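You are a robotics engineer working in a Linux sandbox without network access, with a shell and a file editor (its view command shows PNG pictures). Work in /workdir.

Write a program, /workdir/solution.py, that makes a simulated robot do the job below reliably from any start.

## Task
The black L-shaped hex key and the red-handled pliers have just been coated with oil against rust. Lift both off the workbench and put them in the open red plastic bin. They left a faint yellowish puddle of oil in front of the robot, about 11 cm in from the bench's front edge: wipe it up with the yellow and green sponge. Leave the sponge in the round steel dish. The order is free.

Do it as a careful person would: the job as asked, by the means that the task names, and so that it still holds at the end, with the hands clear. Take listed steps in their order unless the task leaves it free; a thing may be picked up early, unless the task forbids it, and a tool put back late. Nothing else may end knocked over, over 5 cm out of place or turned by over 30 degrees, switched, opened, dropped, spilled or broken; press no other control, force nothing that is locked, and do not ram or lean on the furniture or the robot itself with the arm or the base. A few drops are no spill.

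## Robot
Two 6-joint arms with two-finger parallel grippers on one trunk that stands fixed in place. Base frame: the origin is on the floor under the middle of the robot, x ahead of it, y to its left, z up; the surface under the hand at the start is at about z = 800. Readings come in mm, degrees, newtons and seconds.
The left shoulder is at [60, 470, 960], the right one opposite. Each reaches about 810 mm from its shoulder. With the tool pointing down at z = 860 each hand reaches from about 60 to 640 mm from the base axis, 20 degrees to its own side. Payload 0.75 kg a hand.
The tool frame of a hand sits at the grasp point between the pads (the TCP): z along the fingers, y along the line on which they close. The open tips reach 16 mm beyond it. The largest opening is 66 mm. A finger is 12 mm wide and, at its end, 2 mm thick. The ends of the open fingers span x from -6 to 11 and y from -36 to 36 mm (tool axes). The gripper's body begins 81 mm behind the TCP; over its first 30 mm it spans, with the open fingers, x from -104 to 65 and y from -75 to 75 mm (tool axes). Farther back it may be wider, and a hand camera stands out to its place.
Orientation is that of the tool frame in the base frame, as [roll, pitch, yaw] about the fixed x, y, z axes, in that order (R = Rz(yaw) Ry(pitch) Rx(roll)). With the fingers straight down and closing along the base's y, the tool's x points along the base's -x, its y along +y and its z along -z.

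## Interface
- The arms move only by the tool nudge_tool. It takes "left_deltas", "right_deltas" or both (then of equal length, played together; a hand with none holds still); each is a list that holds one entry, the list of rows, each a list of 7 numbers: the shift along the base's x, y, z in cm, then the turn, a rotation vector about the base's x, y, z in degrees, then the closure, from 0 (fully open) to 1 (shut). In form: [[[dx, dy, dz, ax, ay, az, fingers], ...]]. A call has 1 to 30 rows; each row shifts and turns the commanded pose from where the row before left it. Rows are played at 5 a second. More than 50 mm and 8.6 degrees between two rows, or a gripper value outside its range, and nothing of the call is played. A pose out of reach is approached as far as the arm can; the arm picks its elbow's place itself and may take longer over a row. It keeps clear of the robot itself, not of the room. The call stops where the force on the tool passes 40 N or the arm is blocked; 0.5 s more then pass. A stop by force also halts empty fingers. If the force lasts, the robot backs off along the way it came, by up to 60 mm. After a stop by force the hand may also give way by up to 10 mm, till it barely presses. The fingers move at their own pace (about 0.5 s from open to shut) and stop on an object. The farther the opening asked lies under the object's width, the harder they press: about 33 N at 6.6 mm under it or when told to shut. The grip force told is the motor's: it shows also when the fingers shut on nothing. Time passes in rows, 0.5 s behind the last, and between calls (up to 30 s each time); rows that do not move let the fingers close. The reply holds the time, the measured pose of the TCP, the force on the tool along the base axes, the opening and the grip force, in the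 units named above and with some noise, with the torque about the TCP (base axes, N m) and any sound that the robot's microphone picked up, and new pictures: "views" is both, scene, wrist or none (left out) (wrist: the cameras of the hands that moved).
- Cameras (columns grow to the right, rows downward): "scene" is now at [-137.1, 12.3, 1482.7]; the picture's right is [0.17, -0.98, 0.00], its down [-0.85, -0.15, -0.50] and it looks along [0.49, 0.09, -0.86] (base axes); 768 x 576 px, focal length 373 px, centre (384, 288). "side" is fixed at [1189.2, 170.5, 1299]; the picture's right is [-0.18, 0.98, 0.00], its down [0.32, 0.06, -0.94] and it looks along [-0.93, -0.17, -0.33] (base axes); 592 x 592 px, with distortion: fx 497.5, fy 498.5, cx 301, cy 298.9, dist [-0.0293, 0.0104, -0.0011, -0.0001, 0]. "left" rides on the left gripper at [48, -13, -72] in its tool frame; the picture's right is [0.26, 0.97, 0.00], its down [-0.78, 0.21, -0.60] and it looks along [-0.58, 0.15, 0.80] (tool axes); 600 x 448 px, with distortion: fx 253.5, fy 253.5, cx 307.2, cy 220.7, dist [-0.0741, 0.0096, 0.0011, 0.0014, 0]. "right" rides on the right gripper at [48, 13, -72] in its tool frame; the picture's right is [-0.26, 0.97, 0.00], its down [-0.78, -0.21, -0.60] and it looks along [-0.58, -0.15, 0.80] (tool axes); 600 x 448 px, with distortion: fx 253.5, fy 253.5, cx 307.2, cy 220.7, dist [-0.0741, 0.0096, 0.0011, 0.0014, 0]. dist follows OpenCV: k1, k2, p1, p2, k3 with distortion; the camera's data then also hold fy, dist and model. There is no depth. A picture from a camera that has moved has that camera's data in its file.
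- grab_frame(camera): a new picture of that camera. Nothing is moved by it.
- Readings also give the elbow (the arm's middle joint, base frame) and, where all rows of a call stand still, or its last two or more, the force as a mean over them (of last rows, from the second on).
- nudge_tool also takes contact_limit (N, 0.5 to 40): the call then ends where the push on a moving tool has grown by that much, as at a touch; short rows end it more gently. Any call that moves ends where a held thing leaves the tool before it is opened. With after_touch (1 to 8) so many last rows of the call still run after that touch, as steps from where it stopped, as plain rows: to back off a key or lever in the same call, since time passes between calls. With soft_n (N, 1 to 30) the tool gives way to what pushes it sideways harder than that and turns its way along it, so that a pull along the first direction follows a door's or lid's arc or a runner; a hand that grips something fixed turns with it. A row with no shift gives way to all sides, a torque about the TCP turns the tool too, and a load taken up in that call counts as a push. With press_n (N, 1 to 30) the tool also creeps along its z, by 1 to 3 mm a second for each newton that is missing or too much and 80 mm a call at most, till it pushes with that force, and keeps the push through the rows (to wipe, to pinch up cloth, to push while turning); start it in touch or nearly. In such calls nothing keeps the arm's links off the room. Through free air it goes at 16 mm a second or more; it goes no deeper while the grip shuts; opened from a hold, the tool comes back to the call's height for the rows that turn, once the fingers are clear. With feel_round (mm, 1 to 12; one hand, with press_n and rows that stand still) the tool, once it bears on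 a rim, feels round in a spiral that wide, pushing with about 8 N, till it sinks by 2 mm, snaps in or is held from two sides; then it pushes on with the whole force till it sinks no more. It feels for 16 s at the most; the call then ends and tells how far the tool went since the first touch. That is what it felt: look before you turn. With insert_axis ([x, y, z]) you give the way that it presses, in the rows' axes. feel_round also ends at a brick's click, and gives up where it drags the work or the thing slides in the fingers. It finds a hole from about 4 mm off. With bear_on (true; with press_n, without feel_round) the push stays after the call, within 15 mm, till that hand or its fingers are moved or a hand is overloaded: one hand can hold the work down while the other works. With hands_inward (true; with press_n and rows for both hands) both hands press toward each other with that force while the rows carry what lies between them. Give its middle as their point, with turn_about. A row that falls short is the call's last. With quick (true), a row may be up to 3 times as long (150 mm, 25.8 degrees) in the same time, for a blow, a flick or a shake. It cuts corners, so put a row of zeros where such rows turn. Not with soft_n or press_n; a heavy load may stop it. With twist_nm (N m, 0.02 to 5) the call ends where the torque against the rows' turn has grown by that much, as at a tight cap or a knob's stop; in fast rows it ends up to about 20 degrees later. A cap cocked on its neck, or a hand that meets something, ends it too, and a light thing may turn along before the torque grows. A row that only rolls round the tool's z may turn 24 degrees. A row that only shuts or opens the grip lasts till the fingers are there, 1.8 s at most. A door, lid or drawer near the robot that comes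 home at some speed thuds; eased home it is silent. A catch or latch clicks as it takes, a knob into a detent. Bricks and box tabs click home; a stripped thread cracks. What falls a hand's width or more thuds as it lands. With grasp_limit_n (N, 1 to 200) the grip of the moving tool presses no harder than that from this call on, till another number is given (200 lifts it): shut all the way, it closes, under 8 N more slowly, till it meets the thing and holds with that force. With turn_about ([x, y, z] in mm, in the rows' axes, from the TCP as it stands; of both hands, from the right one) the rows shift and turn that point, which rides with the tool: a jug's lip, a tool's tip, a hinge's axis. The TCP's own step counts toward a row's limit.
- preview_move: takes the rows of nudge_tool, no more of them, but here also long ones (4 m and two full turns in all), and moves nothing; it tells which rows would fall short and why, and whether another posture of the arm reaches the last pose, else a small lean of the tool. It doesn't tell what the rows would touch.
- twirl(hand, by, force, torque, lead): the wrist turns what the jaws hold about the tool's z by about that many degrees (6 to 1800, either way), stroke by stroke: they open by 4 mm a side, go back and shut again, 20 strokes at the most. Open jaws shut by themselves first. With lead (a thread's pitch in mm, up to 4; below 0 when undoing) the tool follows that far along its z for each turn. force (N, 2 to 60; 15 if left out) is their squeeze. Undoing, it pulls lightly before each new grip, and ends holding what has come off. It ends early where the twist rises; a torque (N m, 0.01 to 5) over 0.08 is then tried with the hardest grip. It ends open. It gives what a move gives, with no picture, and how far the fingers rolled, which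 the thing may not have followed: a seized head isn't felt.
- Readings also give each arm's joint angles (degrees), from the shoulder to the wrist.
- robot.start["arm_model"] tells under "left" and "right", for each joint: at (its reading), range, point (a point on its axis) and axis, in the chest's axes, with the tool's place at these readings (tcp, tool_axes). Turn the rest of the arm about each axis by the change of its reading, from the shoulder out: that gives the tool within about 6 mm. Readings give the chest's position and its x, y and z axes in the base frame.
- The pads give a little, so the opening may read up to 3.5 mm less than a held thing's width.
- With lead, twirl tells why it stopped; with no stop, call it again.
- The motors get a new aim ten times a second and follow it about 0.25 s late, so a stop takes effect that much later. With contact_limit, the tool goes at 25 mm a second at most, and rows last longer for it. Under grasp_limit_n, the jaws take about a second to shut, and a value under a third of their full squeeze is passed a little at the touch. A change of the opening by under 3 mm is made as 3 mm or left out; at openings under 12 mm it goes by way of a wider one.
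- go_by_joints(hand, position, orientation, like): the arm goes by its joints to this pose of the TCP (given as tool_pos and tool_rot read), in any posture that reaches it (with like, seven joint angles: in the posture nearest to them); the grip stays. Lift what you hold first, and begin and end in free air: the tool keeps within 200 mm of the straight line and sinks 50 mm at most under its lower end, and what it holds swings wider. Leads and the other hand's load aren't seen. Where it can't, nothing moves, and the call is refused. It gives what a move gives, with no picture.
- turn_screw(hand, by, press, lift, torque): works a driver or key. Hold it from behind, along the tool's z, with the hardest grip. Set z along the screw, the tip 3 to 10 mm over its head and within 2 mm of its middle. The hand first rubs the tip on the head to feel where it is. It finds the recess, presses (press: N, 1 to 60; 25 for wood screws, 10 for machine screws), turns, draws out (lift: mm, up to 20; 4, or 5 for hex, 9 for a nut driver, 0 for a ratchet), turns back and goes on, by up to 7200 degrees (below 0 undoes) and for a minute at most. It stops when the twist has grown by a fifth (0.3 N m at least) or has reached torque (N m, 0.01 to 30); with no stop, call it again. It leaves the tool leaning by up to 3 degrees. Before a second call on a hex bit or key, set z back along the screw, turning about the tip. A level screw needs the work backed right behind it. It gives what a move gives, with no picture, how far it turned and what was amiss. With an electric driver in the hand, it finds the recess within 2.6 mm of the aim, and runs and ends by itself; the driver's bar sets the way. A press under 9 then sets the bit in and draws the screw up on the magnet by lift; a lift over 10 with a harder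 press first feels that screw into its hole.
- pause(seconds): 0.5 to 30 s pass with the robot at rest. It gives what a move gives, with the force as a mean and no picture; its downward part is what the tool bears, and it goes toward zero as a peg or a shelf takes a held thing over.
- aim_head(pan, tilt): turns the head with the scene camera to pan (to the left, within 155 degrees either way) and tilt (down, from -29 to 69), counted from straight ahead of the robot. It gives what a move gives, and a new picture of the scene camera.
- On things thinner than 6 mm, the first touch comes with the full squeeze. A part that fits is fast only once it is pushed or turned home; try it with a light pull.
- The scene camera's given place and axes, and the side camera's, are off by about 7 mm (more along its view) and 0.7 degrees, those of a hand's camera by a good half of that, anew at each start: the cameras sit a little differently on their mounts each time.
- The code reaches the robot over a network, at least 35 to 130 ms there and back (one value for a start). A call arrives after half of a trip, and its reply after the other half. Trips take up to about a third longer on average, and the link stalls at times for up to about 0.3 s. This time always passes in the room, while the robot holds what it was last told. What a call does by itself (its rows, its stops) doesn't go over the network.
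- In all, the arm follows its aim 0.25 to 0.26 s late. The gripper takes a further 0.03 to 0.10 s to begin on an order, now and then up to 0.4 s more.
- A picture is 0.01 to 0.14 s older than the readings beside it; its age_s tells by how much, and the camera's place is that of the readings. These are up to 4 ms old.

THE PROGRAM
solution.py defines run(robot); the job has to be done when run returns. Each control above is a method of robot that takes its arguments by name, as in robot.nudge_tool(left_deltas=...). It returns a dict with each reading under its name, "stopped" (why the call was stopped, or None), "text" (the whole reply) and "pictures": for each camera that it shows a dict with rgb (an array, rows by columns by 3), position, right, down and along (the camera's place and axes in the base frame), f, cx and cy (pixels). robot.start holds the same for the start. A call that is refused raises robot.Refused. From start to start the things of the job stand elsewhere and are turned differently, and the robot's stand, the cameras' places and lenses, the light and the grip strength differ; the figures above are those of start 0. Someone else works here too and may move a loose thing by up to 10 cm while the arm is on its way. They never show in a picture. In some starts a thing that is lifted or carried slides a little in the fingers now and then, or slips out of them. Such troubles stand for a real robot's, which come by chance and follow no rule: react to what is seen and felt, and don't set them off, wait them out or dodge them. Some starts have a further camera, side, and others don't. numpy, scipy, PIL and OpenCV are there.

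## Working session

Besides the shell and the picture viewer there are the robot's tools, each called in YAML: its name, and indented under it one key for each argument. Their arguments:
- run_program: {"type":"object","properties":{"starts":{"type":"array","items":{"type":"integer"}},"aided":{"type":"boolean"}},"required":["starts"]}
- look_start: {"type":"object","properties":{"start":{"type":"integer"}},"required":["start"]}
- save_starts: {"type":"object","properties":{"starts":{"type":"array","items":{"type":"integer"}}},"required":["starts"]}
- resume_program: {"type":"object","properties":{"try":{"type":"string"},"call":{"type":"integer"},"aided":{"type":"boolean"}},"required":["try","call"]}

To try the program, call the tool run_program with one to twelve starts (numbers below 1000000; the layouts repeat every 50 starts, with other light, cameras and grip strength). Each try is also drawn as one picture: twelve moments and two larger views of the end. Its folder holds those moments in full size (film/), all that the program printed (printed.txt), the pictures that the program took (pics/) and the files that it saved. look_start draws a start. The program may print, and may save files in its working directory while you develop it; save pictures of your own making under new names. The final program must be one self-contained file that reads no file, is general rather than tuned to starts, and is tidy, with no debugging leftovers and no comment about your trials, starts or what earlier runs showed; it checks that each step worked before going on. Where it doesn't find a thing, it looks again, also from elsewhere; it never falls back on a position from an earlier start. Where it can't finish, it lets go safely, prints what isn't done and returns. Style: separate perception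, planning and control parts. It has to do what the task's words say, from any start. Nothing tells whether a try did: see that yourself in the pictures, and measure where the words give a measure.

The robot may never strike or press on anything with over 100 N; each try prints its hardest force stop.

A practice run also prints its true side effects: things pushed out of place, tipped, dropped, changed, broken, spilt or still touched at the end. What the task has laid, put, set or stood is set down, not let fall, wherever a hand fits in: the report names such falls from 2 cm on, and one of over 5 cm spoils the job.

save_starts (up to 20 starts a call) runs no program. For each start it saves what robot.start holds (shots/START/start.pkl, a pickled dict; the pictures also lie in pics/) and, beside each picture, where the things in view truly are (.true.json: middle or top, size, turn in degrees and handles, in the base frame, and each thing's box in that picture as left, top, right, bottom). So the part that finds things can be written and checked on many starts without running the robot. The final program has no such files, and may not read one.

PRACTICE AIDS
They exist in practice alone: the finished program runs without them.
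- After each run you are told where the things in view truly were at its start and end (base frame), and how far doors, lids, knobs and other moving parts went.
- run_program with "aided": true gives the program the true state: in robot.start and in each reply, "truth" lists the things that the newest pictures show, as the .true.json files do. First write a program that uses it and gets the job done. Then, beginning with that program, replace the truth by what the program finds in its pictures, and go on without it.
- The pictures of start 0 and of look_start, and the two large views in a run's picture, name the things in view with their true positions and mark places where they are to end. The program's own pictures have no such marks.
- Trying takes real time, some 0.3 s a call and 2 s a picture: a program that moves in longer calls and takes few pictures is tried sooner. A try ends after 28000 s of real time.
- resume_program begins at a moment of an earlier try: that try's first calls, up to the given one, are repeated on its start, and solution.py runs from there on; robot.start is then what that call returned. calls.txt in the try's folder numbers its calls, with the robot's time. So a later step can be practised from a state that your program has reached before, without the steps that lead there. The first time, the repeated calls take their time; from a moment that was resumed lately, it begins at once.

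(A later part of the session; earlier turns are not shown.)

```bash
cd /workdir; cat src/c_planning.py
```

```text
# ======================================================================================
# Planning
# ======================================================================================

class Terrain:
    """The heights over the bench that a hand and its load have to clear."""

    def __init__(self, edge, clutter, things):
        self.edge, self.heights, self.wider = edge, clutter.copy(), {}
        for thing in things:
            low, high = (GROUND.index(thing.xy + way * thing.kind.radius).astype(int) for way in (-1, 1))
            window = tuple(slice(max(a, 0), b + 1) for a, b in zip(low, high))
            self.heights[window] += thing.heights(GROUND.points[window])

    def lowest(self, points, places, margin):
        """How low the fingertips can go at each place, with these points about them staying clear."""
        if margin not in self.wider:
            heights = cv2.dilate(self.heights, disc(margin / GROUND.step))
            self.wider[margin] = heights + (heights > 25) * np.float32(margin / 2)
        stride = (GROUND.shape[1], 1)
        cells = np.round(GROUND.index(places)).astype(int) @ stride
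        cells = cells[:, None] + np.round(points[:, :2] / GROUND.step).astype(int) @ stride
        return BENCH + (self.wider[margin].take(cells, mode="clip") - points[:, 2].astype(np.float32)).max(1)

    def from_edge(self, points, places):
        """How far in from the bench's front edge all the points lie, at each place."""
        return places[:, 0] + points[:, 0].min() - self.edge


@dataclass(frozen=True)
class Grip:
    """A way to hold a thing."""
    kind: Kind
    side: int
    hold: Hold
    turn: float
    lean: float        # about the line on which the fingers close
    roll: float
    opening: float

    def pose(self, thing):
        """The hand's pose that holds the thing so while it lies flat."""
        yaw = thing.yaw + self.turn
        corner = 5 * abs(np.sin(self.lean)) + self.opening / 2 * abs(np.sin(self.roll))
        height = thing.floor + max(self.hold.height, corner)
        return np.r_[thing.world(self.hold.point), BENCH + height, yaw, spin(yaw) @ (self.roll, self.lean)]

    def in_hand(self, local, height):
        """Points of the held thing in tool axes, measured from between the fingertips."""
        thing = Thing(self.kind, 0, 0, 0, self.side)
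        pose = self.pose(thing)
        return (at_height(thing.world(local), height) - pose[:3]) @ orientation(pose)

    @cached_property
    def load(self):
        return np.vstack([self.in_hand(self.kind.footprint, height) for height in (0, self.kind.height)])

    @cached_property
    def dangling(self):
        """About where the load's long end would hang if it swung between the fingers."""
        return corners((-30, 30), (-20, 20), (0.75 * np.abs(self.load[:, 0]).max(),))

    def points(self, arm, loaded):
        if not loaded:
            return hand_points(arm.sign, self.opening)
        return np.vstack([self.load, hand_points(arm.sign, self.hold.release)])

    def thing_at(self, pose):
        """Where the held thing lies if the hand lets go in this pose."""
        origin, ahead = self.in_hand([(0, 0), (1, 0)], 0) @ orientation(pose).T + pose[:3]
        return Thing(self.kind, *origin[:2], np.arctan2(*(ahead - origin)[1::-1]), self.side)


@dataclass(frozen=True)
class Plan:
    cost: float = np.inf
    pose: np.ndarray = None
    arm: Arm = None
    grip: Grip = None

    def __bool__(self):
        return bool(np.isfinite(self.cost))


def cheapest(plans):
    return min(plans, key=lambda plan: plan.cost, default=Plan())


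def best_place(costs, pose, places, arm, grip):
    best = np.argmin(costs)
    return Plan(costs[best], np.r_[places[best], pose[2:]], arm, grip)


def strain(arm, pose, places):
    """The cost of stretching the arm and rolling the wrist to take this pose at each place."""
    wrist = arm.wrist(at_height(places, pose[2] - BENCH), orientation(pose))
    stretch = np.linalg.norm(wrist, axis=1)
    roll = np.abs(wrap(pose[3] - np.arctan2(wrist[:, 1], wrist[:, 0])))
    cost = 4 * ramp(stretch, REACH - 60, REACH) ** 2 + ramp(roll, 110 * DEG, WRIST_ROLL)
    return np.where((stretch <= REACH) & (stretch > 200) & (roll <= WRIST_ROLL), cost, np.inf)


def effort(arm, pose, places, points, terrain):
    """Strain, and the cost of coming close to other things."""
    cost, points = strain(arm, pose, places), points @ orientation(pose).T
    open_places = np.flatnonzero(np.isfinite(cost))
    for margin, price in ((24, 0.5), (14, 1.5), (8, 4), (4, np.inf)):
        if len(open_places):
            open_places = open_places[terrain.lowest(points, places[open_places], margin) > pose[2] + 1.5]
            cost[open_places] += price
    return cost


def grips(thing):
    """The ways to hold a thing, each with the cost of its awkwardness."""
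    for hold in thing.kind.holds:
        for (opening, narrow), half, lean, roll in product(hold.openings, (0, np.pi), range(-32, 33, 8), hold.rolls):
            cost = hold.cost + narrow + (lean / 18) ** 2 + 4 * (roll / max(*hold.rolls, 1)) ** 2
            if thing.spread <= hold.most_spread:
                yield cost, Grip(thing.kind, thing.side, hold, hold.direction + half, lean * DEG, roll * DEG, opening)


def plan_picks(arm, thing, terrain, count):
    """The best few ways, all unlike each other, for this arm to take the thing."""
    best = {}
    for cost, grip in grips(thing):
        pose = grip.pose(thing)
        cost += effort(arm, pose, pose[None, :2], grip.points(arm, False), terrain)[0]
        manner = (grip.turn, grip.lean)
        best[manner] = cheapest([best.get(manner, Plan()), Plan(cost, pose, arm, grip)])
    return sorted(filter(None, best.values()), key=lambda plan: plan.cost)[:count]


def plan_drop(arm, grip, box, terrain):
    """Where in the bin to let go of a tool: as low as the hand can get, and with one end on the floor."""
    places = box.world(Grid((0, 0), (48, 36), 6).points.reshape(-1, 2))
    hand, floor, plans = hand_points(arm.sign, grip.hold.release), BENCH + BIN_FLOOR, []
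    hand = hand[hand[:, 2] > -160]
    for turn, lean, roll in product(range(0, 360, 15), (0, -10, 10, -20, 20), (0, -8, 8)):
        yaw = box.yaw + turn * DEG
        pose = np.r_[box.xy, BENCH + 70, yaw, spin(yaw) @ (roll * DEG, lean * DEG)]
        tool = orientation(pose)
        load, points = grip.load @ tool.T, hand @ tool.T
        cost = strain(arm, pose, places) + (lean / 20) ** 2 + (roll / 8) ** 2
        fit = np.isfinite(cost)
        fit[fit] = terrain.lowest(load, places[fit], 8) < BENCH + 70
        if fit.any():
            bare, loaded = (np.array([terrain.lowest(part, places[fit], margin) for margin in (4, 8, 14)])
                            for part in (points, load))
            levels, low, high = np.maximum(bare, loaded), load[:, 2].min(), load[:, 2].max()
            falls = levels + (low + high - grip.kind.height) / 2 - floor
            gap = np.maximum(np.maximum(bare[1], levels[0]) + low - floor, 0) * ramp(falls[0], 8, 24)
            cost = cost[fit] + (0.15, 0.1, 0.05) @ np.clip(falls, 12, 90) + 0.3 * gap + 4 * ramp(falls[0], 33, 43)
            cost[falls[0] > 43] = np.inf
            plans.append(best_place(cost, at_level(pose, levels[0, cost.argmin()]), places[fit], arm, grip))
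    return cheapest(plans)


def plan_rest(arm, grip, terrain, near, receiver=None):
    """A free place on the bench to set a thing down, where the receiving arm can take it well."""
    shifts = Grid((380, 0), (160, 400), 20).points.reshape(-1, 2)
    takers = [(cost, way) for cost, way in grips(Thing(grip.kind, 0, 0, 0, grip.side))
              if cost < 2 and receiver]
    plans = []
    for yaw in np.arange(0, 2 * np.pi, 15 * DEG):
        thing = Thing(grip.kind, 0, 0, yaw, grip.side)
        pose = grip.pose(thing)
        places = shifts + pose[:2]
        cost = effort(arm, pose, places, grip.points(arm, True), terrain) + np.linalg.norm(places - near, axis=1) / 300
        inset = terrain.from_edge(grip.load @ orientation(pose).T, places)
        cost += np.where(inset > 5, 2 * ramp(inset, 40, 5), np.inf)
        fit = np.isfinite(cost)
        if fit.any() and receiver:
            cost[fit] += np.min([extra + effort(receiver, way.pose(thing), shifts[fit] + way.pose(thing)[:2],
                                                way.points(receiver, False), terrain) for extra, way in takers], axis=0)
        plans.append(best_place(cost, pose, places, arm, grip))
    return cheapest(plans)


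def plan_delivery(arm, grip, box, terrain, near):
    """Into the bin or, if this arm can't do that well, to where the other arm can take over."""
    drop = plan_drop(arm, grip, box, terrain)
    if box.y * arm.sign > 0:
        return drop
    relay = plan_rest(arm, grip, terrain, near, arm.other)
    return cheapest([drop, replace(relay, cost=relay.cost + 18)])


def plan_stowing(tool, box, terrain):
    """The way to take a tool that gets it into the bin best."""
    return cheapest(replace(pick, cost=pick.cost + plan_delivery(arm, pick.grip, box, terrain, tool.xy).cost)
                    for arm in (LEFT, RIGHT) for pick in plan_picks(arm, tool, terrain, 9))


def plan_dish(arm, grip, dish, terrain):
    plans = []
    for yaw in np.arange(0, 2 * np.pi, 15 * DEG):
        pose = grip.pose(Thing(grip.kind, dish.x, dish.y, yaw, floor=DISH_FLOOR))
        points = hand_points(arm.sign, grip.hold.release)
        plans.append(Plan(effort(arm, pose, pose[None, :2], points, terrain)[0], pose, arm, grip))
    return cheapest(plans)


def plan_wipe(arm, grip, oil, terrain):
    """Broadside strokes to and fro over the oily points; the plan's pose is the row of their ends."""
    plans, step, sinking = [], 8.0, 6.0
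    points = np.vstack([grip.load, hand_points(arm.sign, grip.hold.widths[1]) + (0, 0, sinking)])
    for yaw in np.arange(0, 2 * np.pi, 15 * DEG):
        sponge = Thing(grip.kind, *oil.mean(0), yaw)
        pose, local = grip.pose(sponge), sponge.local(oil)
        (left, near), (right, far) = local.min(0), local.max(0)
        inset = min(25, (right - left) / 2)
        ends, costs, rubbed = [], [], np.zeros(len(oil))
        for lane in span(left + inset, right - inset, 40):
            stops = np.array([(lane, y) for y in span(near - 25, far + 25, step)])
            places = sponge.world(stops + grip.hold.point)
            cost = effort(arm, pose, places, points, terrain)
            cost[terrain.from_edge(grip.load @ orientation(pose).T, places) < -10] = np.inf
            runs = np.split(np.arange(len(stops)), np.flatnonzero(np.diff(cost < 5)) + 1)
            run = max(runs, key=lambda r: len(r) * (cost[r[0]] < 5))
            if cost[run[0]] < 5 and len(run) > 3:
                ends.append([np.r_[places[i], pose[2:]] for i in (run[0], run[-1])])
                costs.append(cost[run].mean())
                rubbed += step * (grip.kind.outline(local[:, None] - stops[run]) < -5).sum(1)
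        if ends:
            plans.append(Plan(np.mean(costs) + 60 * (1 - ramp(rubbed, 0, 30).mean()), np.array(ends), arm, grip))
    return cheapest(plans)


def plan_sponging(sponge, oil, dish, terrain):
    """The way to take the sponge that serves best for the wiping, if any is due, and for the dish."""
    plans = []
    for arm in (LEFT, RIGHT):
        for pick in plan_picks(arm, sponge, terrain, 18):
            cost = pick.cost + plan_dish(arm, pick.grip, dish, terrain).cost
            if oil is not None and np.isfinite(cost):
                cost += plan_wipe(arm, pick.grip, oil, terrain).cost
            plans.append(replace(pick, cost=cost))
    return cheapest(plans)


def search_spots(box):
    """Places to look at from close by: in the bin, behind it, and then all over the bench."""
    by_bin = [box.xy, box.xy * (1 + 170 / np.linalg.norm(box.xy))] if box else []
    return by_bin + list(np.array([(500, 100), (480, -130), (330, -100), (500, -380), (300, -380), (330, 520)], float))


def plan_viewpoint(spot):
    """The nearer arm, and a pose from which its camera looks down on the spot."""
    arm = LEFT if spot[1] > 0 else RIGHT
    outward = (spot - arm.shoulder[:2]) / np.linalg.norm(spot - arm.shoulder[:2])
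    return arm, np.r_[spot - 50 * outward, BENCH + 190, np.arctan2(outward[1], outward[0]), 0, 0]


def plan_route(arm, start, goal, points, terrain, least):
    """Up, across at a level that clears everything on the way, and to over the goal."""
    start, goal = arm.unwound(start), arm.unwound(goal)
    count = int(max(np.linalg.norm(goal[:2] - start[:2]) / 25, np.abs(goal[3:] - start[3:]).max() / (10 * DEG))) + 2
    line, level = np.linspace(start, goal, count), least
    for _ in range(2):
        route = [arm.within_reach(at_level(pose, level)) for pose in line]
        level = max(least, 22 + max(terrain.lowest(points @ orientation(p).T, p[None, :2], 24)[0] for p in route))
    levels = np.maximum(level, np.linspace(start[2], level, count))
    return [arm.within_reach(at_level(pose, z)) for pose, z in zip(line, levels)]
```

```bash
cd /workdir; cat src/d_control.py; cat src/z_dev.py
```

```text
# ======================================================================================
# Control
# ======================================================================================

class Setback(Exception):
    """A step didn't work; the job looks again and goes on from what it finds."""


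class Impasse(Setback):
    """A setback that another try is unlikely to get over."""


class Link:
    """The robot and its newest readings."""

    def __init__(self, robot):
        self.robot, self.reply = robot, robot.start

    def call(self, control, **arguments):
        try:
            self.reply = getattr(self.robot, control)(**arguments)
        except self.robot.Refused as refusal:
            raise Setback(f"the robot refused a call: {refusal}") from refusal
        return self.reply

    def head_picture(self):
        return self.robot.grab_frame(camera="scene")["pictures"]["scene"]


class Hand:
    """A hand, moved in the working frame: its readings are corrected by what its camera sees."""

    SLACK = 16.0     # of a lift is lost to the joints' friction
    FRICTION = 6.0   # N that a hand reads as upward push while it sinks through free air
    STIFFNESS = 0.5  # N more push for each mm that the command lies deeper

    def __init__(self, link, arm):
        self.link, self.arm = link, arm
        self.shift, self.twist = np.zeros(3), np.eye(3)
        self.camera_offsets = []
        self.opening = MAX_OPENING
        self.stopped = None
        self.grip = None
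        self.firm = None    # width of the grip, for as long as it can be trusted

    def reading(self, name):
        return np.array(self.link.reply[f"{self.arm.name}_{name}"], float)

    def _as_read(self):
        tool = Rotation.from_euler("xyz", self.reading("tool_rot"), degrees=True).as_matrix()
        return self.reading("tool_pos"), tool

    @property
    def pose(self):
        tcp, tool = self._as_read()
        return self.arm.unwound(as_pose(tcp + tool @ TIP + self.shift, self.twist @ tool))

    @property
    def points(self):
        if not self.grip:
            return hand_points(self.arm.sign, self.opening)
        return np.vstack([self.grip.points(self.arm, True), self.grip.dangling])

    def _near_parts(self):
        parts = [part - TIP for part in finger_parts(self.reading("width"))]
        return parts + [self.grip.load] if self.grip else parts

    def solids(self):
        """The arm, the hand and its load as convex point sets."""
        pose = self.pose
        tool, joint = orientation(pose), corners(*[(-35, 35)] * 3)
        parts = self._near_parts() + [part - TIP for part in body_parts(self.arm.sign)]
        ends = (self.arm.shoulder, self.arm.shoulder + self.arm.wrist(pose[:3], tool))
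        links = [np.vstack([joint + self.reading("elbow"), joint + end]) for end in ends]
        return [part @ tool.T + pose[:3] for part in parts] + links

    def _send(self, rows, **options):
        closure = float(1 - self.opening / MAX_OPENING)
        deltas = [[[*map(float, row), closure] for row in rows]]
        return self.link.call("nudge_tool", **{f"{self.arm.name}_deltas": deltas}, **options)["stopped"]

    def _check_grip(self):
        """Fingers that have lost their load close; those that were only loose for a moment don't."""
        def changed():
            return self.firm and abs(self.reading("width") - self.firm) > self.grip.hold.give

        if changed() or self.reading("gripper_force") < 1.5 or self.link.reply["stopped"]:
            self._send(np.zeros((6, 6)))
        name = self.grip.kind.name
        if self.reading("width") < 3.5:
            self.grip = self.firm = None
            raise Setback(f"the {name} slipped out of the fingers")
        if changed():
            self.firm = None
            raise Setback(f"the {name} slid in the fingers")

    def _play(self, rows, **options):
        """False if the robot stopped before the last row."""
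        self.stopped = next(filter(None, (self._send(rows[i:i + 30], **options) for i in range(0, len(rows), 30))), None)
        if self.grip:
            self._check_grip()
        return not self.stopped

    def follow(self, poses, pace=25.0, **options):
        """Moves through the poses at pace mm a row; False if the robot stopped on the way."""
        chain = [self.pose]
        for pose in map(self.arm.unwound, poses):
            way = pose - chain[-1]
            count = max(np.linalg.norm(way[:3]) / pace, np.linalg.norm(way[3:]) / (min(pace, 25) * 0.3 * DEG))
            chain += list(np.linspace(chain[-1], pose, int(count) + 2)[1:])
        tools = [self.twist.T @ orientation(pose) for pose in chain]
        tcps = [pose[:3] - tool @ TIP for pose, tool in zip(chain, tools)]
        turns = [Rotation.from_matrix(b @ a.T).as_rotvec(degrees=True) for a, b in zip(tools, tools[1:])]
        return self._play(np.hstack([np.diff(tcps, axis=0) / 10, turns]), **options)

    def move(self, poses, pace=25.0, **options):
        if not self.follow(poses, pace, **options):
            raise Setback(f"the {self.arm.name} arm was stopped: {self.stopped}")

    def lift(self, level):
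        """Straight up; near the bench in short steps, since the hand swerves as its joints come loose."""
        spot = self.pose
        for _ in range(12):
            if self.pose[2] < min(level - 5, BENCH + 60):
                self.follow([at_level(spot, self.pose[2] + 12)], 8)
        for _ in range(3):
            if self.pose[2] < level - 5:
                self.move([self.arm.within_reach(at_level(spot, level + self.SLACK))], 20)

    def sink(self, goal, level, tolerance=np.inf):
        """Down over the goal in short steps, each taking out the error that is left.

        Ends at the level, within tolerance of the goal's line, or resting lightly on what bears the hand."""
        unmet = 0.0
        for _ in range(30):
            before = self.pose[2]
            if before < level + 1.5 and np.linalg.norm(self.pose[:2] - goal[:2]) < tolerance or before < level - 4:
                return
            step = np.clip(before - level + 1, 0.5, 15)
            self.move([self.arm.within_reach(at_level(goal, before - step))], 8)
            gained, push = before - self.pose[2], self.reading("ft_force")[2] - self.FRICTION
            unmet = (gained < 0.7 * step) * unmet + step - gained
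            if gained < 0.7 * step and push > 4.5:
                self.move([at_level(self.pose, self.pose[2] + min(unmet, (push - 3) / self.STIFFNESS))], 8)
                return

    def descend(self, goal, level, allowance, tolerance=np.inf):
        """Sinks to the level, or to a touch no more than allowance above it; a loose load may touch sooner."""
        self.sink(goal, level, tolerance)
        if self.pose[2] > level + allowance and (self.firm or not self.grip):
            self.firm = None
            raise Setback(f"the {self.arm.name} hand met something on its way down")

    def rub(self, poses):
        return self.follow([at_level(pose, self.pose[2]) for pose in poses], 15, press_n=3, insert_axis=[0, 0, -1])

    def shut(self, force):
        """Returns the width at which the fingers come to rest."""
        self.opening = 0.0
        for _ in range(2):
            self._play(np.zeros((4, 6)), grasp_limit_n=force)
        return float(self.reading("width"))

    def take_hold(self, grip):
        width = self.shut(grip.hold.force)
        if grip.hold.widths[0] < width < grip.hold.widths[1]:
            self.grip, self.firm = grip, width
        return bool(self.grip)

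    def open(self, opening):
        self.opening, self.grip, self.firm = opening, None, None
        self._play(np.zeros((4, 6)), grasp_limit_n=FULL_FORCE)

    def look(self, reference):
        """The hand camera's view in the working frame; it also renews the correction of the readings."""
        self._play(np.zeros((1, 6)), views="wrist")
        view = View(self.link.reply["pictures"][self.arm.name], reference.wood_tone)
        tcp, tool = self._as_read()
        if len(self.camera_offsets) < 5 and not self.grip and self.reading("width") > MAX_OPENING - 1:
            offset, contrast = camera_offset(view, tcp, tool, self.arm.sign)
            if contrast > 0.55:
                self.camera_offsets.append(offset)
        if self.camera_offsets:
            view.position = view.position + tool @ np.median(self.camera_offsets, axis=0)
        tip, axes = tcp + tool @ TIP, view.axes
        lever = view.position - tip
        view.hide([part @ tool.T + tip for part in self._near_parts()], 6)
        view.position, view.axes = tip + self.shift + self.twist @ lever, self.twist @ axes
        register(view, reference, 10, 4 * DEG)
        self.twist = view.axes @ axes.T
        self.shift = view.position - self.twist @ lever - tip
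        return view


# ---------------------------------------------------------------- development only
import time as _time, traceback as _tb, builtins as _b
np.set_printoptions(precision=1, suppress=True, linewidth=220)
_out = open("log.txt", "w")
def _log(*a): _b.print(*a, file=_out, flush=True)
def print(*a): _b.print(f"[#{_n[0]}]", *a); _log("!!", *a)
def _fp(p): return f"{np.asarray(p)[:3]} {np.asarray(p)[3:] / DEG}"
def _ft(t): return "None" if t is None else f"{t.kind.name}{[k is t.kind for k in SPONGE_POSTURES].index(True) if t.kind == SPONGE else ""}({t.x:.1f},{t.y:.1f},{t.yaw / DEG:.1f},{t.side}{" s%.0f" % (t.spread / DEG) if t.spread else ""} m{t.match:.2f} v{t.visible:.2f})"
def _fg(g): return f"{g.kind.name} at {g.hold.point} turn {g.turn / DEG:.0f} lean {g.lean / DEG:.0f} roll {g.roll / DEG:.0f} open {g.opening}"
def _wrap(owner, name, after):
    inner = getattr(owner, name) if not isinstance(owner, dict) else owner[name]
    def outer(*a, **k):
        t = _time.process_time()
        r = inner(*a, **k)
        after(r, _time.process_time() - t, *a, **k)
        return r
    owner.__setitem__(name, outer) if isinstance(owner, dict) else setattr(owner, name, outer)
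def _before(owner, name, before):
    inner = getattr(owner, name)
    def outer(*a, **k):
        before(*a, **k)
        return inner(*a, **k)
    setattr(owner, name, outer)
_n = [0]
def _call(r, dt, link, control, **k):
    _n[0] += 1
    h = "left" if "left_deltas" in k else "right"
    extra = {a: b for a, b in k.items() if "deltas" not in a}
    if control == "nudge_tool":
        rows = np.array(k[h + "_deltas"][0])
        _log(f"    #{_n[0]} t{r['t']:.0f} {h} {len(rows)} rows {rows[:, :3].sum(0) * 10} {extra or ''} -> w {r[h + '_width']} g {r[h + '_gripper_force']} F {r[h + '_ft_force']}", ("STOP " + r["stopped"][:110]) if r["stopped"] else "",
              "".join(" | " + l for l in r["text"].splitlines() if "sound" in l.lower() or "hear" in l.lower()))
    if "truth" in r and r.get("pictures"):
        _log("      truth", "; ".join(f"{t['name'][-6:]} {np.array(t['centre'])} y{t.get('yaw')} t{t.get('tilt')}" for t in r["truth"] if t["name"] in ("hex key", "pliers", "sponge", "parts bin", "steel parts dish")))
_wrap(Link, "call", _call)
_wrap(Link, "head_picture", lambda r, dt, link: _n.__setitem__(0, _n[0] + 1))
_wrap(Hand, "follow", lambda r, dt, h, poses, *a, **k: _log(f"      goal {_fp(h.arm.unwound(poses[-1]))} err {_fp(h.pose - h.arm.unwound(poses[-1]))}"))
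_ok = [None]
_wrap(globals(), "register", lambda r, *a: _ok.__setitem__(0, r))
_wrap(Hand, "look", lambda r, dt, h, ref: _log(f"  look {h.arm.name} ok={_ok[0]} shift {h.shift} twist {Rotation.from_matrix(h.twist).as_rotvec(degrees=True)} pose {_fp(h.pose)} offs {h.camera_offsets[-1:]}"))
_wrap(Worker, "survey", lambda r, dt, j: _log(f"  survey #{_n[0]} moved={r}", " ".join(_ft(t) for t in j.things.values()) if r else ""))
_wrap(globals(), "track", lambda r, dt, v, t, *a: _log(f"  track {_ft(t)} -> {_ft(r)}"))
_wrap(globals(), "shows_in_bin", lambda r, dt, v, k, b: _log(f"  in bin {k.name} {r} {_ft(find_flat(v, PLIERS_ON_RED if k is PLIERS else k, b.xy, 90, BIN_FLOOR + 2))}"))
_wrap(globals(), "find_puddle", lambda r, dt, *a: _log(f"  puddle {OIL.points[r[0]].mean(0)} area {r[0].sum() * 4} strength {r[1]:.3f}"))
_wrap(globals(), "sponge_area", lambda r, dt, v: _log(f"  sponge area {r:.0f}"))
_wrap(globals(), "oil_left", lambda r, dt, film, p, s: _log(f"  oil left {r.sum() * 4} mm2; film max {film[p].max():.3f} mean {film[p].mean():.3f} of {s:.3f}"))
_k = [0]
def _film(r, dt, *a):
    _k[0] += 1
    im = cv2.cvtColor(np.clip(r / 0.08 * 255, 0, 255).astype(np.uint8), cv2.COLOR_GRAY2BGR)
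    cv2.imwrite(f"oil{_k[0]}.png", im[::-1, ::-1])
_wrap(globals(), "oil_film", _film)
_wrap(globals(), "map_clutter", lambda r, dt, v, e: (cv2.imwrite("ground.png", np.clip(r, 0, 255).astype(np.uint8)[::-1, ::-1]), _log(f"  edge {e}")))
def _held(v, dt, h, ref):
    if h.grip:
        im = v.rgb[..., ::-1].copy(); p = h.pose
        n = len(h.grip.load) // 2
        for x, y in v.project((h.grip.load[:n] + h.grip.load[n:]) / 2 @ orientation(p).T + p[:3]): cv2.circle(im, (int(x), int(y)), 2, (0, 255, 255), -1)
        cv2.imwrite(f"held{_n[0]:03d}.png", im)
_wrap(Hand, "look", _held)
_before(Hand, "open", lambda h, o: h.grip and _log(f"  RELEASE {h.grip.kind.name} z {h.pose[2]:.1f} load low {(h.grip.load @ orientation(h.pose).T)[:, 2].min() + h.pose[2]:.0f} high {(h.grip.load @ orientation(h.pose).T)[:, 2].max() + h.pose[2]:.0f}"))
_before(Worker, "take", lambda w, plan: _log(f"TAKE {plan.arm.name} {_fg(plan.grip)} cost {plan.cost:.1f} {_fp(plan.pose)}"))
_before(Worker, "set_down", lambda w, plan, *a: _log(f"PUT {plan.arm.name} {plan.grip.kind.name} cost {plan.cost:.1f} {_fp(plan.pose)}"))
_before(Worker, "wipe", lambda w, plan: _log(f"WIPE {plan.arm.name} cost {plan.cost:.1f} {_fp(plan.pose[0, 0])} {plan.pose[..., :2].round().tolist()}"))
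_before(Worker, "search", lambda w, kind: _log(f"SEARCH {kind.name}"))
_carry = Job.carry_out
def _carry_out(job):
    try:
        _carry(job)
    except Exception:
        print(_tb.format_exc()); raise
Job.carry_out = _carry_out
```

```bash
cd /workdir; cat src/e_job.py; cat tools/t_plan.py; cat tools/lg.sh; cat tools/sub.py; cat tools/dev.py
```

```text
# ======================================================================================
# The job
# ======================================================================================

class Worker:
    """Keeps track of the bench, and takes, carries and sets down things with the two hands."""

    def __init__(self, robot):
        self.link = Link(robot)
        self.hands = {arm: Hand(self.link, arm) for arm in (LEFT, RIGHT)}
        self.things = {}        # what is known to stand on the bench
        self.in_bin = set()
        self.ruled_out = []     # what the head camera took for a thing and a close look didn't
        self.reference = None
        self.edge, self.clutter = PLATFORM_EDGE, np.zeros(GROUND.shape, np.float32)

    # ---- looking ---------------------------------------------------------------------

    def holder(self, kind):
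        return next((hand for hand in self.hands.values() if hand.grip and hand.grip.kind == kind), None)

    def terrain(self, without=None):
        return Terrain(self.edge, self.clutter, [thing for kind, thing in self.things.items() if kind != without])

    def head_view(self):
        view = View(self.link.head_picture())
        for hand in self.hands.values():
            view.hide(hand.solids(), 8)
        return view

    def resting(self, view, thing):
        """The sponge lies higher in the dish than on the bench, which shifts it in a picture."""
        if thing.kind != SPONGE or DISH not in self.things:
            return thing
        floor = DISH_FLOOR * (self.things[DISH].distance(thing.xy) < -25)
        return thing if floor == thing.floor else refine(view, replace(thing, floor=floor))

    def survey(self):
        """Looks over the bench with the head camera; True if anything has moved."""
        view, before = self.head_view(), dict(self.things)
        for kind in (BIN, SPONGE, DISH, PLIERS, KEY):
            if kind in self.in_bin or self.holder(kind):
                continue
            known = self.things.pop(kind, None)
            thing = follow_up(view, kind, known)
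            if thing and (thing is known or not any(
                    other.kind == kind and thing.shift_from(other) < 25 for other in self.ruled_out)):
                self.things[kind] = self.resting(view, thing)
                view.hide(self.things[kind].solids() if kind in (BIN, SPONGE) else [], 1)
        if DISH not in self.things and SPONGE in self.things and sponge_in_dish(before):
            x, y = before[DISH].xy + self.things[SPONGE].xy - before[SPONGE].xy    # the sponge masks its shine
            self.things[DISH] = replace(before[DISH], x=x, y=y)
        return self.things != before

    def map_bench(self):
        """Takes the head picture that all later ones are compared with."""
        self.park_all()
        for pan, tilt in ((0, 50), (20, 55), (-20, 55), (0, 45)):
            self.link.call("aim_head", pan=pan, tilt=tilt)
            self.things.clear()
            self.survey()
            if BIN in self.things:
                break
        reference = self.head_view()
        for thing in self.things.values():
            reference.hide(thing.solids(), 3)
        self.edge = front_edge(reference)
        self.clutter, self.reference = map_clutter(reference, self.edge), reference

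    def look(self, hand, into_bin=False):
        view = hand.look(self.reference)
        if BIN in self.things and not into_bin:
            view.hide(self.things[BIN].solids(), 4)
        return view

    def look_closely(self, hand, kind, tolerance):
        """Takes the thing's place from the hand's camera."""
        view = self.look(hand)
        known = self.things.pop(kind)
        thing = track(view, known, known.xy, 120)
        if not thing:
            self.ruled_out.append(known)
            raise Setback(f"the {kind.name} isn't where it seemed to be")
        self.things[kind] = thing = self.resting(view, thing)
        if thing.shift_from(known) > tolerance:
            raise Setback(f"the {kind.name} lies elsewhere")
        return thing

    def look_into_bin(self, hand, kind):
        if shows_in_bin(self.look(hand, into_bin=True), kind, self.things[BIN]):
            self.in_bin.add(kind)

    def hand_over(self, spot):
        """Brings a hand's camera over the spot."""
        arm, pose = plan_viewpoint(spot)
        hand = self.hands[arm]
        if not hand.grip:
            hand.opening = MAX_OPENING
        self.travel(hand, pose, pose[2])
        return hand

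    def step_back(self):
        self.park_all()
        self.survey()

    def search(self, kind):
        """Looks for a thing with the head, then with the hands' cameras from place to place."""
        self.step_back()
        for spot in search_spots(self.things.get(BIN)):
            if kind in self.things or kind in self.in_bin or kind is BIN:
                break
            hand = self.hand_over(spot)
            if kind in (KEY, PLIERS) and BIN in self.things and self.things[BIN].distance(spot) < 0:
                self.look_into_bin(hand, kind)
                continue
            view = self.look(hand)
            if thing := find(view, kind, spot, 180):
                self.things[kind] = self.resting(view, thing)
        if kind not in self.things and kind not in self.in_bin:
            self.ruled_out.clear()
            raise Impasse(f"the {kind.name} can't be found")

    def locate(self, kind):
        if kind not in self.things:
            self.search(kind)
        return self.things.get(kind)

    def inspect_oil(self):
        self.step_back()
        return oil_film([self.head_view() for _ in range(2)], self.things.values())

    def inspect_oil_closely(self, spot):
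        film = oil_film([self.look(self.hand_over(spot))], self.things.values())
        return film * (np.linalg.norm(OIL.points - spot, axis=-1) < 130)

    # ---- moving ----------------------------------------------------------------------

    def park(self, hand):
        """Out of the other arm's way and out of the head camera's."""
        spot = hand.arm.parking
        if np.linalg.norm(hand.pose[:3] - spot[:3]) > 50:
            route = plan_route(hand.arm, hand.pose, spot, hand.points, self.terrain(), BENCH + 170)
            hand.lift(route[0][2])
            hand.move([at_level(pose, z) for pose, z in zip(route, np.linspace(route[0][2], spot[2], len(route)))][1:], 40)

    def park_all(self):
        for hand in self.hands.values():
            self.park(hand)

    def travel(self, hand, goal, least):
        """Goes to over the goal, no lower than the level least."""
        self.park(self.hands[hand.arm.other])
        route = plan_route(hand.arm, hand.pose, goal, hand.points, self.terrain(), least)
        hand.lift(route[0][2])
        hand.move(route[1:], 25 if hand.grip else 35)

    def hover(self, hand, goal, height):
        """Goes to over the goal and makes sure that nothing has moved meanwhile."""
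        self.travel(hand, goal, goal[2] + height)
        if self.survey():
            raise Setback("something on the bench has moved")

    def take(self, plan):
        hand, grip, kind = self.hands[plan.arm], plan.grip, plan.grip.kind
        hand.opening = MAX_OPENING
        self.hover(hand, plan.pose, 100)
        thing = self.look_closely(hand, kind, 14)
        top = BENCH + thing.floor + kind.height
        hand.opening = grip.opening
        for height in (45, 16):
            hand.descend(grip.pose(thing), top + height, 8)
            thing = self.look_closely(hand, kind, 10)
        goal = grip.pose(thing)
        if kind == SPONGE:
            self.straddle(hand, grip, goal, top)
        else:
            hand.descend(goal, top + 5, 6, 1.5)
            hand.descend(goal, goal[2] - 3, 8)
        if not hand.take_hold(grip):
            self.let_go(hand, grip)
            raise Setback(f"the fingers missed the {kind.name}")
        del self.things[kind]
        hand.lift(goal[2] + 20)

    def straddle(self, hand, grip, goal, top):
        """The sponge all but fills the open fingers, so they go in a little way and centre it first."""
        goal = goal + np.r_[orientation(goal)[:, 1] * hand.arm.sign * SPONGE_BIAS, 0, 0, 0]
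        hand.descend(goal, top + 5, 6, 1.2)
        hand.descend(goal, top - 7, 8)
        hand.open(grip.opening - 8)
        hand.open(grip.opening)
        centred = hand.pose
        for level in span(centred[2], goal[2], 9)[1:]:
            hand.sink(centred, level)

    def let_go(self, hand, grip):
        """Opens the hand. A tilted sponge may stay wedged in it; a hard squeeze then turns it on its edge."""
        spot = hand.pose
        hand.open(grip.hold.release)
        for _ in range(3 * (grip.kind == SPONGE)):
            before = sponge_area(self.look(hand))
            hand.lift(spot[2] + 25)
            if sponge_area(self.look(hand)) < 0.88 * before:
                break
            hand.shut(FULL_FORCE)
            hand.sink(spot, spot[2] + 8)
            hand.open(MAX_OPENING)

    def lower_load(self, hand, goal):
        """Brings the load to just over the goal."""
        self.hover(hand, goal, 45)
        self.look(hand)
        hand.descend(goal, goal[2] + 28, 8, 3)
        if self.survey():
            raise Setback("something on the bench has moved")

    def set_down(self, plan):
        """Lowers the load as far as it goes and lets go; returns where it should lie."""
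        hand = self.hands[plan.arm]
        self.lower_load(hand, plan.pose)
        beyond = 0 if plan.grip.kind == SPONGE else 12
        hand.descend(plan.pose, plan.pose[2] - beyond, beyond + 14)
        thing = plan.grip.thing_at(hand.pose)
        self.let_go(hand, plan.grip)
        return thing

    def put_aside(self, hand):
        """Sets the load down on a free place nearby, to be taken anew."""
        kind = hand.grip.kind
        plan = plan_rest(hand.arm, hand.grip, self.terrain(), hand.pose[:2])
        self.things[kind] = self.set_down(need(plan, f"there is no place for the {kind.name}"))

    def wipe(self, plan):
        hand, first = self.hands[plan.arm], plan.pose[0, 0]
        self.lower_load(hand, first)
        hand.descend(first, first[2] - 2, 14)
        stops = 0
        for start, end in [*plan.pose, *plan.pose[::-1], *plan.pose]:
            while not hand.rub([start, end, start]):
                stops += 1
                if stops > 3:
                    raise Setback(f"the wiping was stopped: {hand.stopped}")

    def withdraw(self):
        """Sets down whatever is still held and takes both hands clear."""
        for hand in self.hands.values():
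            for _ in range(3):
                with suppress(Setback):
                    if hand.grip:
                        self.put_aside(hand)
                    self.park(hand)


def need(plan, complaint):
    if not plan:
        raise Impasse(complaint)
    return plan


def sponge_in_dish(things):
    return SPONGE in things and DISH in things and np.linalg.norm(things[SPONGE].xy - things[DISH].xy) < 28


class Job:
    def __init__(self, robot):
        self.worker = Worker(robot)
        self.drippers = []      # the tools where they first lay
        self.puddle, self.strength = None, 0.0
        self.oil = None         # points that are still to be wiped
        self.wiped = False

    def persist(self, done, step, *arguments):
        """Repeats a step, each time from what is known by then, till it is done or hopeless."""
        patience = 16
        while not done() and patience > 0:
            patience -= 1
            try:
                step(*arguments)
            except Setback as setback:
                print(f"Looking again: {setback}.")
                if isinstance(setback, Impasse):
                    patience -= 6
                    with suppress(Setback):
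                        self.worker.step_back()
        return done()

    # ---- the tools -------------------------------------------------------------------

    def stow(self, kind):
        worker = self.worker
        box, hand = worker.locate(BIN), worker.holder(kind)
        if not hand:
            if worker.locate(kind):
                plan = plan_stowing(worker.things[kind], box, worker.terrain(kind))
                worker.take(need(plan, f"the {kind.name} can't be reached"))
            return
        plan = hand.firm and plan_delivery(hand.arm, hand.grip, box, worker.terrain(), hand.pose[:2])
        if not plan:
            worker.put_aside(hand)
        elif box.distance(plan.pose) > 0:
            worker.things[kind] = worker.set_down(plan)
        else:
            worker.set_down(plan)
            hand.lift(BENCH + 160)
            worker.look_into_bin(hand, kind)

    # ---- the oil and the sponge ------------------------------------------------------

    def find_oil(self):
        """Looks for the puddle with the head, then from close by."""
        puddle, strength = find_puddle(self.worker.inspect_oil(), self.drippers)
        for spot in [thing.xy for thing in self.drippers] + [OIL_MIDDLE]:
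            if strength < FAINTEST_OIL:
                closer = find_puddle(self.worker.inspect_oil_closely(spot), self.drippers)
                puddle, strength = closer if closer[1] > 2 * FAINTEST_OIL else (puddle, strength)
        self.puddle, self.strength, self.oil = puddle, strength, OIL.points[widened(puddle, 8)]

    def check_oil(self):
        rest = oil_left(self.worker.inspect_oil(), self.puddle, self.strength)
        self.wiped = self.strength > FAINTEST_OIL and not rest.any()
        self.oil = OIL.points[widened(rest, 15)] if rest.any() else None

    def use_sponge(self):
        worker = self.worker
        dish, hand = worker.locate(DISH), worker.holder(SPONGE)
        if not hand:
            plan = plan_sponging(worker.locate(SPONGE), self.oil, dish, worker.terrain(SPONGE))
            worker.take(need(plan, "the sponge can't be taken and used"))
        elif not hand.firm:
            worker.put_aside(hand)
        elif self.oil is not None:
            worker.wipe(need(plan_wipe(hand.arm, hand.grip, self.oil, worker.terrain()), "the oil can't be reached"))
            self.oil = None
        else:
            plan = need(plan_dish(hand.arm, hand.grip, dish, worker.terrain()), "the dish can't be reached")
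            worker.things[SPONGE] = replace(worker.set_down(plan), floor=DISH_FLOOR)
            hand.lift(BENCH + 130)
            worker.look_closely(hand, SPONGE, np.inf)

    def sponge_done(self):
        return self.oil is None and sponge_in_dish(self.worker.things)

    def clean(self):
        """Wipes the puddle and puts the sponge in the dish, and again while any oil shows."""
        self.persist(lambda: self.puddle is not None, self.find_oil)
        for _ in range(4):
            if self.sponge_done() or not self.persist(self.sponge_done, self.use_sponge):
                break
            with suppress(Setback):
                self.check_oil()
        self.oil = None
        self.persist(self.sponge_done, self.use_sponge)

    def carry_out(self):
        worker = self.worker
        if self.persist(lambda: worker.reference is not None, worker.map_bench):
            self.drippers = [worker.things[kind] for kind in (PLIERS, KEY) if kind in worker.things]
            for kind in (KEY, PLIERS, KEY):
                if not self.persist(lambda: kind in worker.in_bin, self.stow, kind):
                    worker.withdraw()
            self.clean()

    def undone(self):
        left = [f"the {kind.name} in the bin" for kind in (KEY, PLIERS) if kind not in self.worker.in_bin]
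        left += ["the oil wiped up"] * (not self.wiped)
        return left + ["the sponge in the dish"] * (not sponge_in_dish(self.worker.things))


def run(robot):
    job = Job(robot)
    for stage in (job.carry_out, job.worker.withdraw):
        try:
            stage()
        except (ArithmeticError, AttributeError, LookupError, TypeError, ValueError, cv2.error) as fault:
            print(f"Stopped by a fault: {fault!r}.")
    undone = job.undone()
    print("Not done: " + ", ".join(undone) + "." if undone else "Done.")
import sys,time
sys.path.insert(0,'tools')
from geo import load
exec("\n".join(open(f'src/{p}.py').read() for p in ['a_models','b_perception','c_planning']))
np.set_printoptions(precision=0,suppress=True,linewidth=200)
def fg(p):
    if not p: return 'NONE'
    g=p.grip; return f"{p.arm.name[0]} {g.hold.point} t{g.turn/DEG:.0f} l{g.lean/DEG:.0f} r{g.roll/DEG:.0f} o{g.opening} c{p.cost:.1f}"
def things_of(T):
    c=T['sponge']['corners']; e=np.diff(np.array(c)[:3,:2],axis=0); e=e[np.argmax(np.linalg.norm(e,axis=1))]
    out={}
    for k,n,loc,yaw,side in ((BIN,'parts bin',(0,0),T['parts bin']['yaw']-90,1),(KEY,'hex key',(53,16.5),T['hex key']['yaw']+90,-1),(PLIERS,'pliers',(-17,-7),T['pliers']['yaw'],1),(SPONGE,'sponge',(0,0),np.degrees(np.arctan2(e[1],e[0])),1),(DISH,'steel parts dish',(0,0),0,1)):
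        t=Thing(k,0,0,yaw*DEG,side); out[k]=Thing(k,*(T[n]['centre'][:2]-t.world(loc)),yaw*DEG,side)
    return out
if __name__=='__main__':
  for s in map(int,sys.argv[1:]):
    d,T=load(s); th=things_of(T)
    v=View(d['pictures']['scene']); v.hide(th[BIN].solids(),8); ground=[front_edge(v),np.zeros(GROUND.shape,np.float32)]
    oil=th[PLIERS].world(np.array([-97,22])+Grid((0,0),40,5).points.reshape(-1,2)); oil=oil[np.linalg.norm(oil-oil.mean(0),axis=1)<42]
    out=f'{s:2d}'
    for kind in (KEY,PLIERS):
        t0=time.time(); thing=th.pop(kind); terrain=Terrain(*ground,th.values())
        picks=[p for arm in (LEFT,RIGHT) for p in plan_picks(arm,thing,terrain,9)]
        res=[(p,plan_delivery(p.arm,p.grip,th[BIN],terrain,thing.xy)) for p in picks]
        if not res: out+=' | NO PICK'; continue
        p,q=min(res,key=lambda r:r[0].cost+r[1].cost)
        out+=f" | {fg(p)} -> {q.cost:.1f} "+(f"{'bin' if th[BIN].distance(q.pose[:2])<0 else 'relay'} {q.pose[:3]} {q.pose[3:]/DEG}" if q else '')+f" {time.time()-t0:.0f}s"
    t0=time.time(); thing=th.pop(SPONGE); terrain=Terrain(*ground,th.values())
    res=[(p,plan_wipe(p.arm,p.grip,oil,terrain),plan_dish(p.arm,p.grip,th[DISH],terrain)) for arm in (LEFT,RIGHT) for p in plan_picks(arm,thing,terrain,10)]
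    p,w,q=min(res,key=lambda r:sum(x.cost for x in r))
    print(out,f"| {fg(p)} wipe {w.cost:.1f} dish {q.cost:.1f} {time.time()-t0:.0f}s",flush=True)
#!/bin/bash
# lg.sh run [from] [to]: short log
grep -v "^      goal\|truth" runs/$1/log.txt | grep -v "^    #.*\] *$" | sed 's/ offs .*//; s/the commanded pose is now.*//; s/(the readings.*//' | cut -c1-${W:-200} | sed -n "${2:-1},${3:-80}p"
def sub(p, pairs):
    s=open(p).read()
    for a,b in pairs:
        if isinstance(a,tuple):
            i=s.index(a[0]); j=s.index(a[1],i) if a[1] else len(s); s=s[:i]+b+s[j:]
        else:
            assert a in s, (p,a); s=s.replace(a,b)
    open(p,'w').write(s)
"""helpers for offline work on saved runs"""
import sys, json, glob, cv2, numpy as np
sys.path.insert(0,'/workdir/tools')
from mont import mont
_src="\n\n".join(open(f'/workdir/src/{p}.py').read() for p in ['a_models','b_perception','c_planning','d_control','e_job'])
exec(compile(_src,'sol','exec'),globals())
from rv import pic
np.set_printoptions(precision=2,suppress=True,linewidth=200)
def ft(t): return "None" if t is None else f"{t.kind.name}({t.x:.1f},{t.y:.1f},{t.yaw/DEG:.1f},{t.side}{' s%.0f'%(t.spread/DEG) if getattr(t,'spread',0) else ''} m{t.match:.2f} v{t.visible:.2f})"
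def hand_view(run,name,ref):
    p=pic(run,name); v=View(p,ref.wood_tone)
    dark=(cv2.morphologyEx((v.rgb.max(2)<70).astype(np.uint8),cv2.MORPH_OPEN,disc(14)))
    v.clear[cv2.dilate(dark,disc(6))>0]=0
    ok=register(v,ref,12,4*DEG)
    return v,ok
def top(v,xy,half,height,step=0.5):
    g=Grid(xy,half,step); return g,v.from_above(v.rgb,g,height)[...,::-1].copy()
def draw(im,g,pts,col=(0,255,255)):
    for i,j in g.index(pts): cv2.circle(im,(int(round(j)),int(round(i))),1,col,-1)
```

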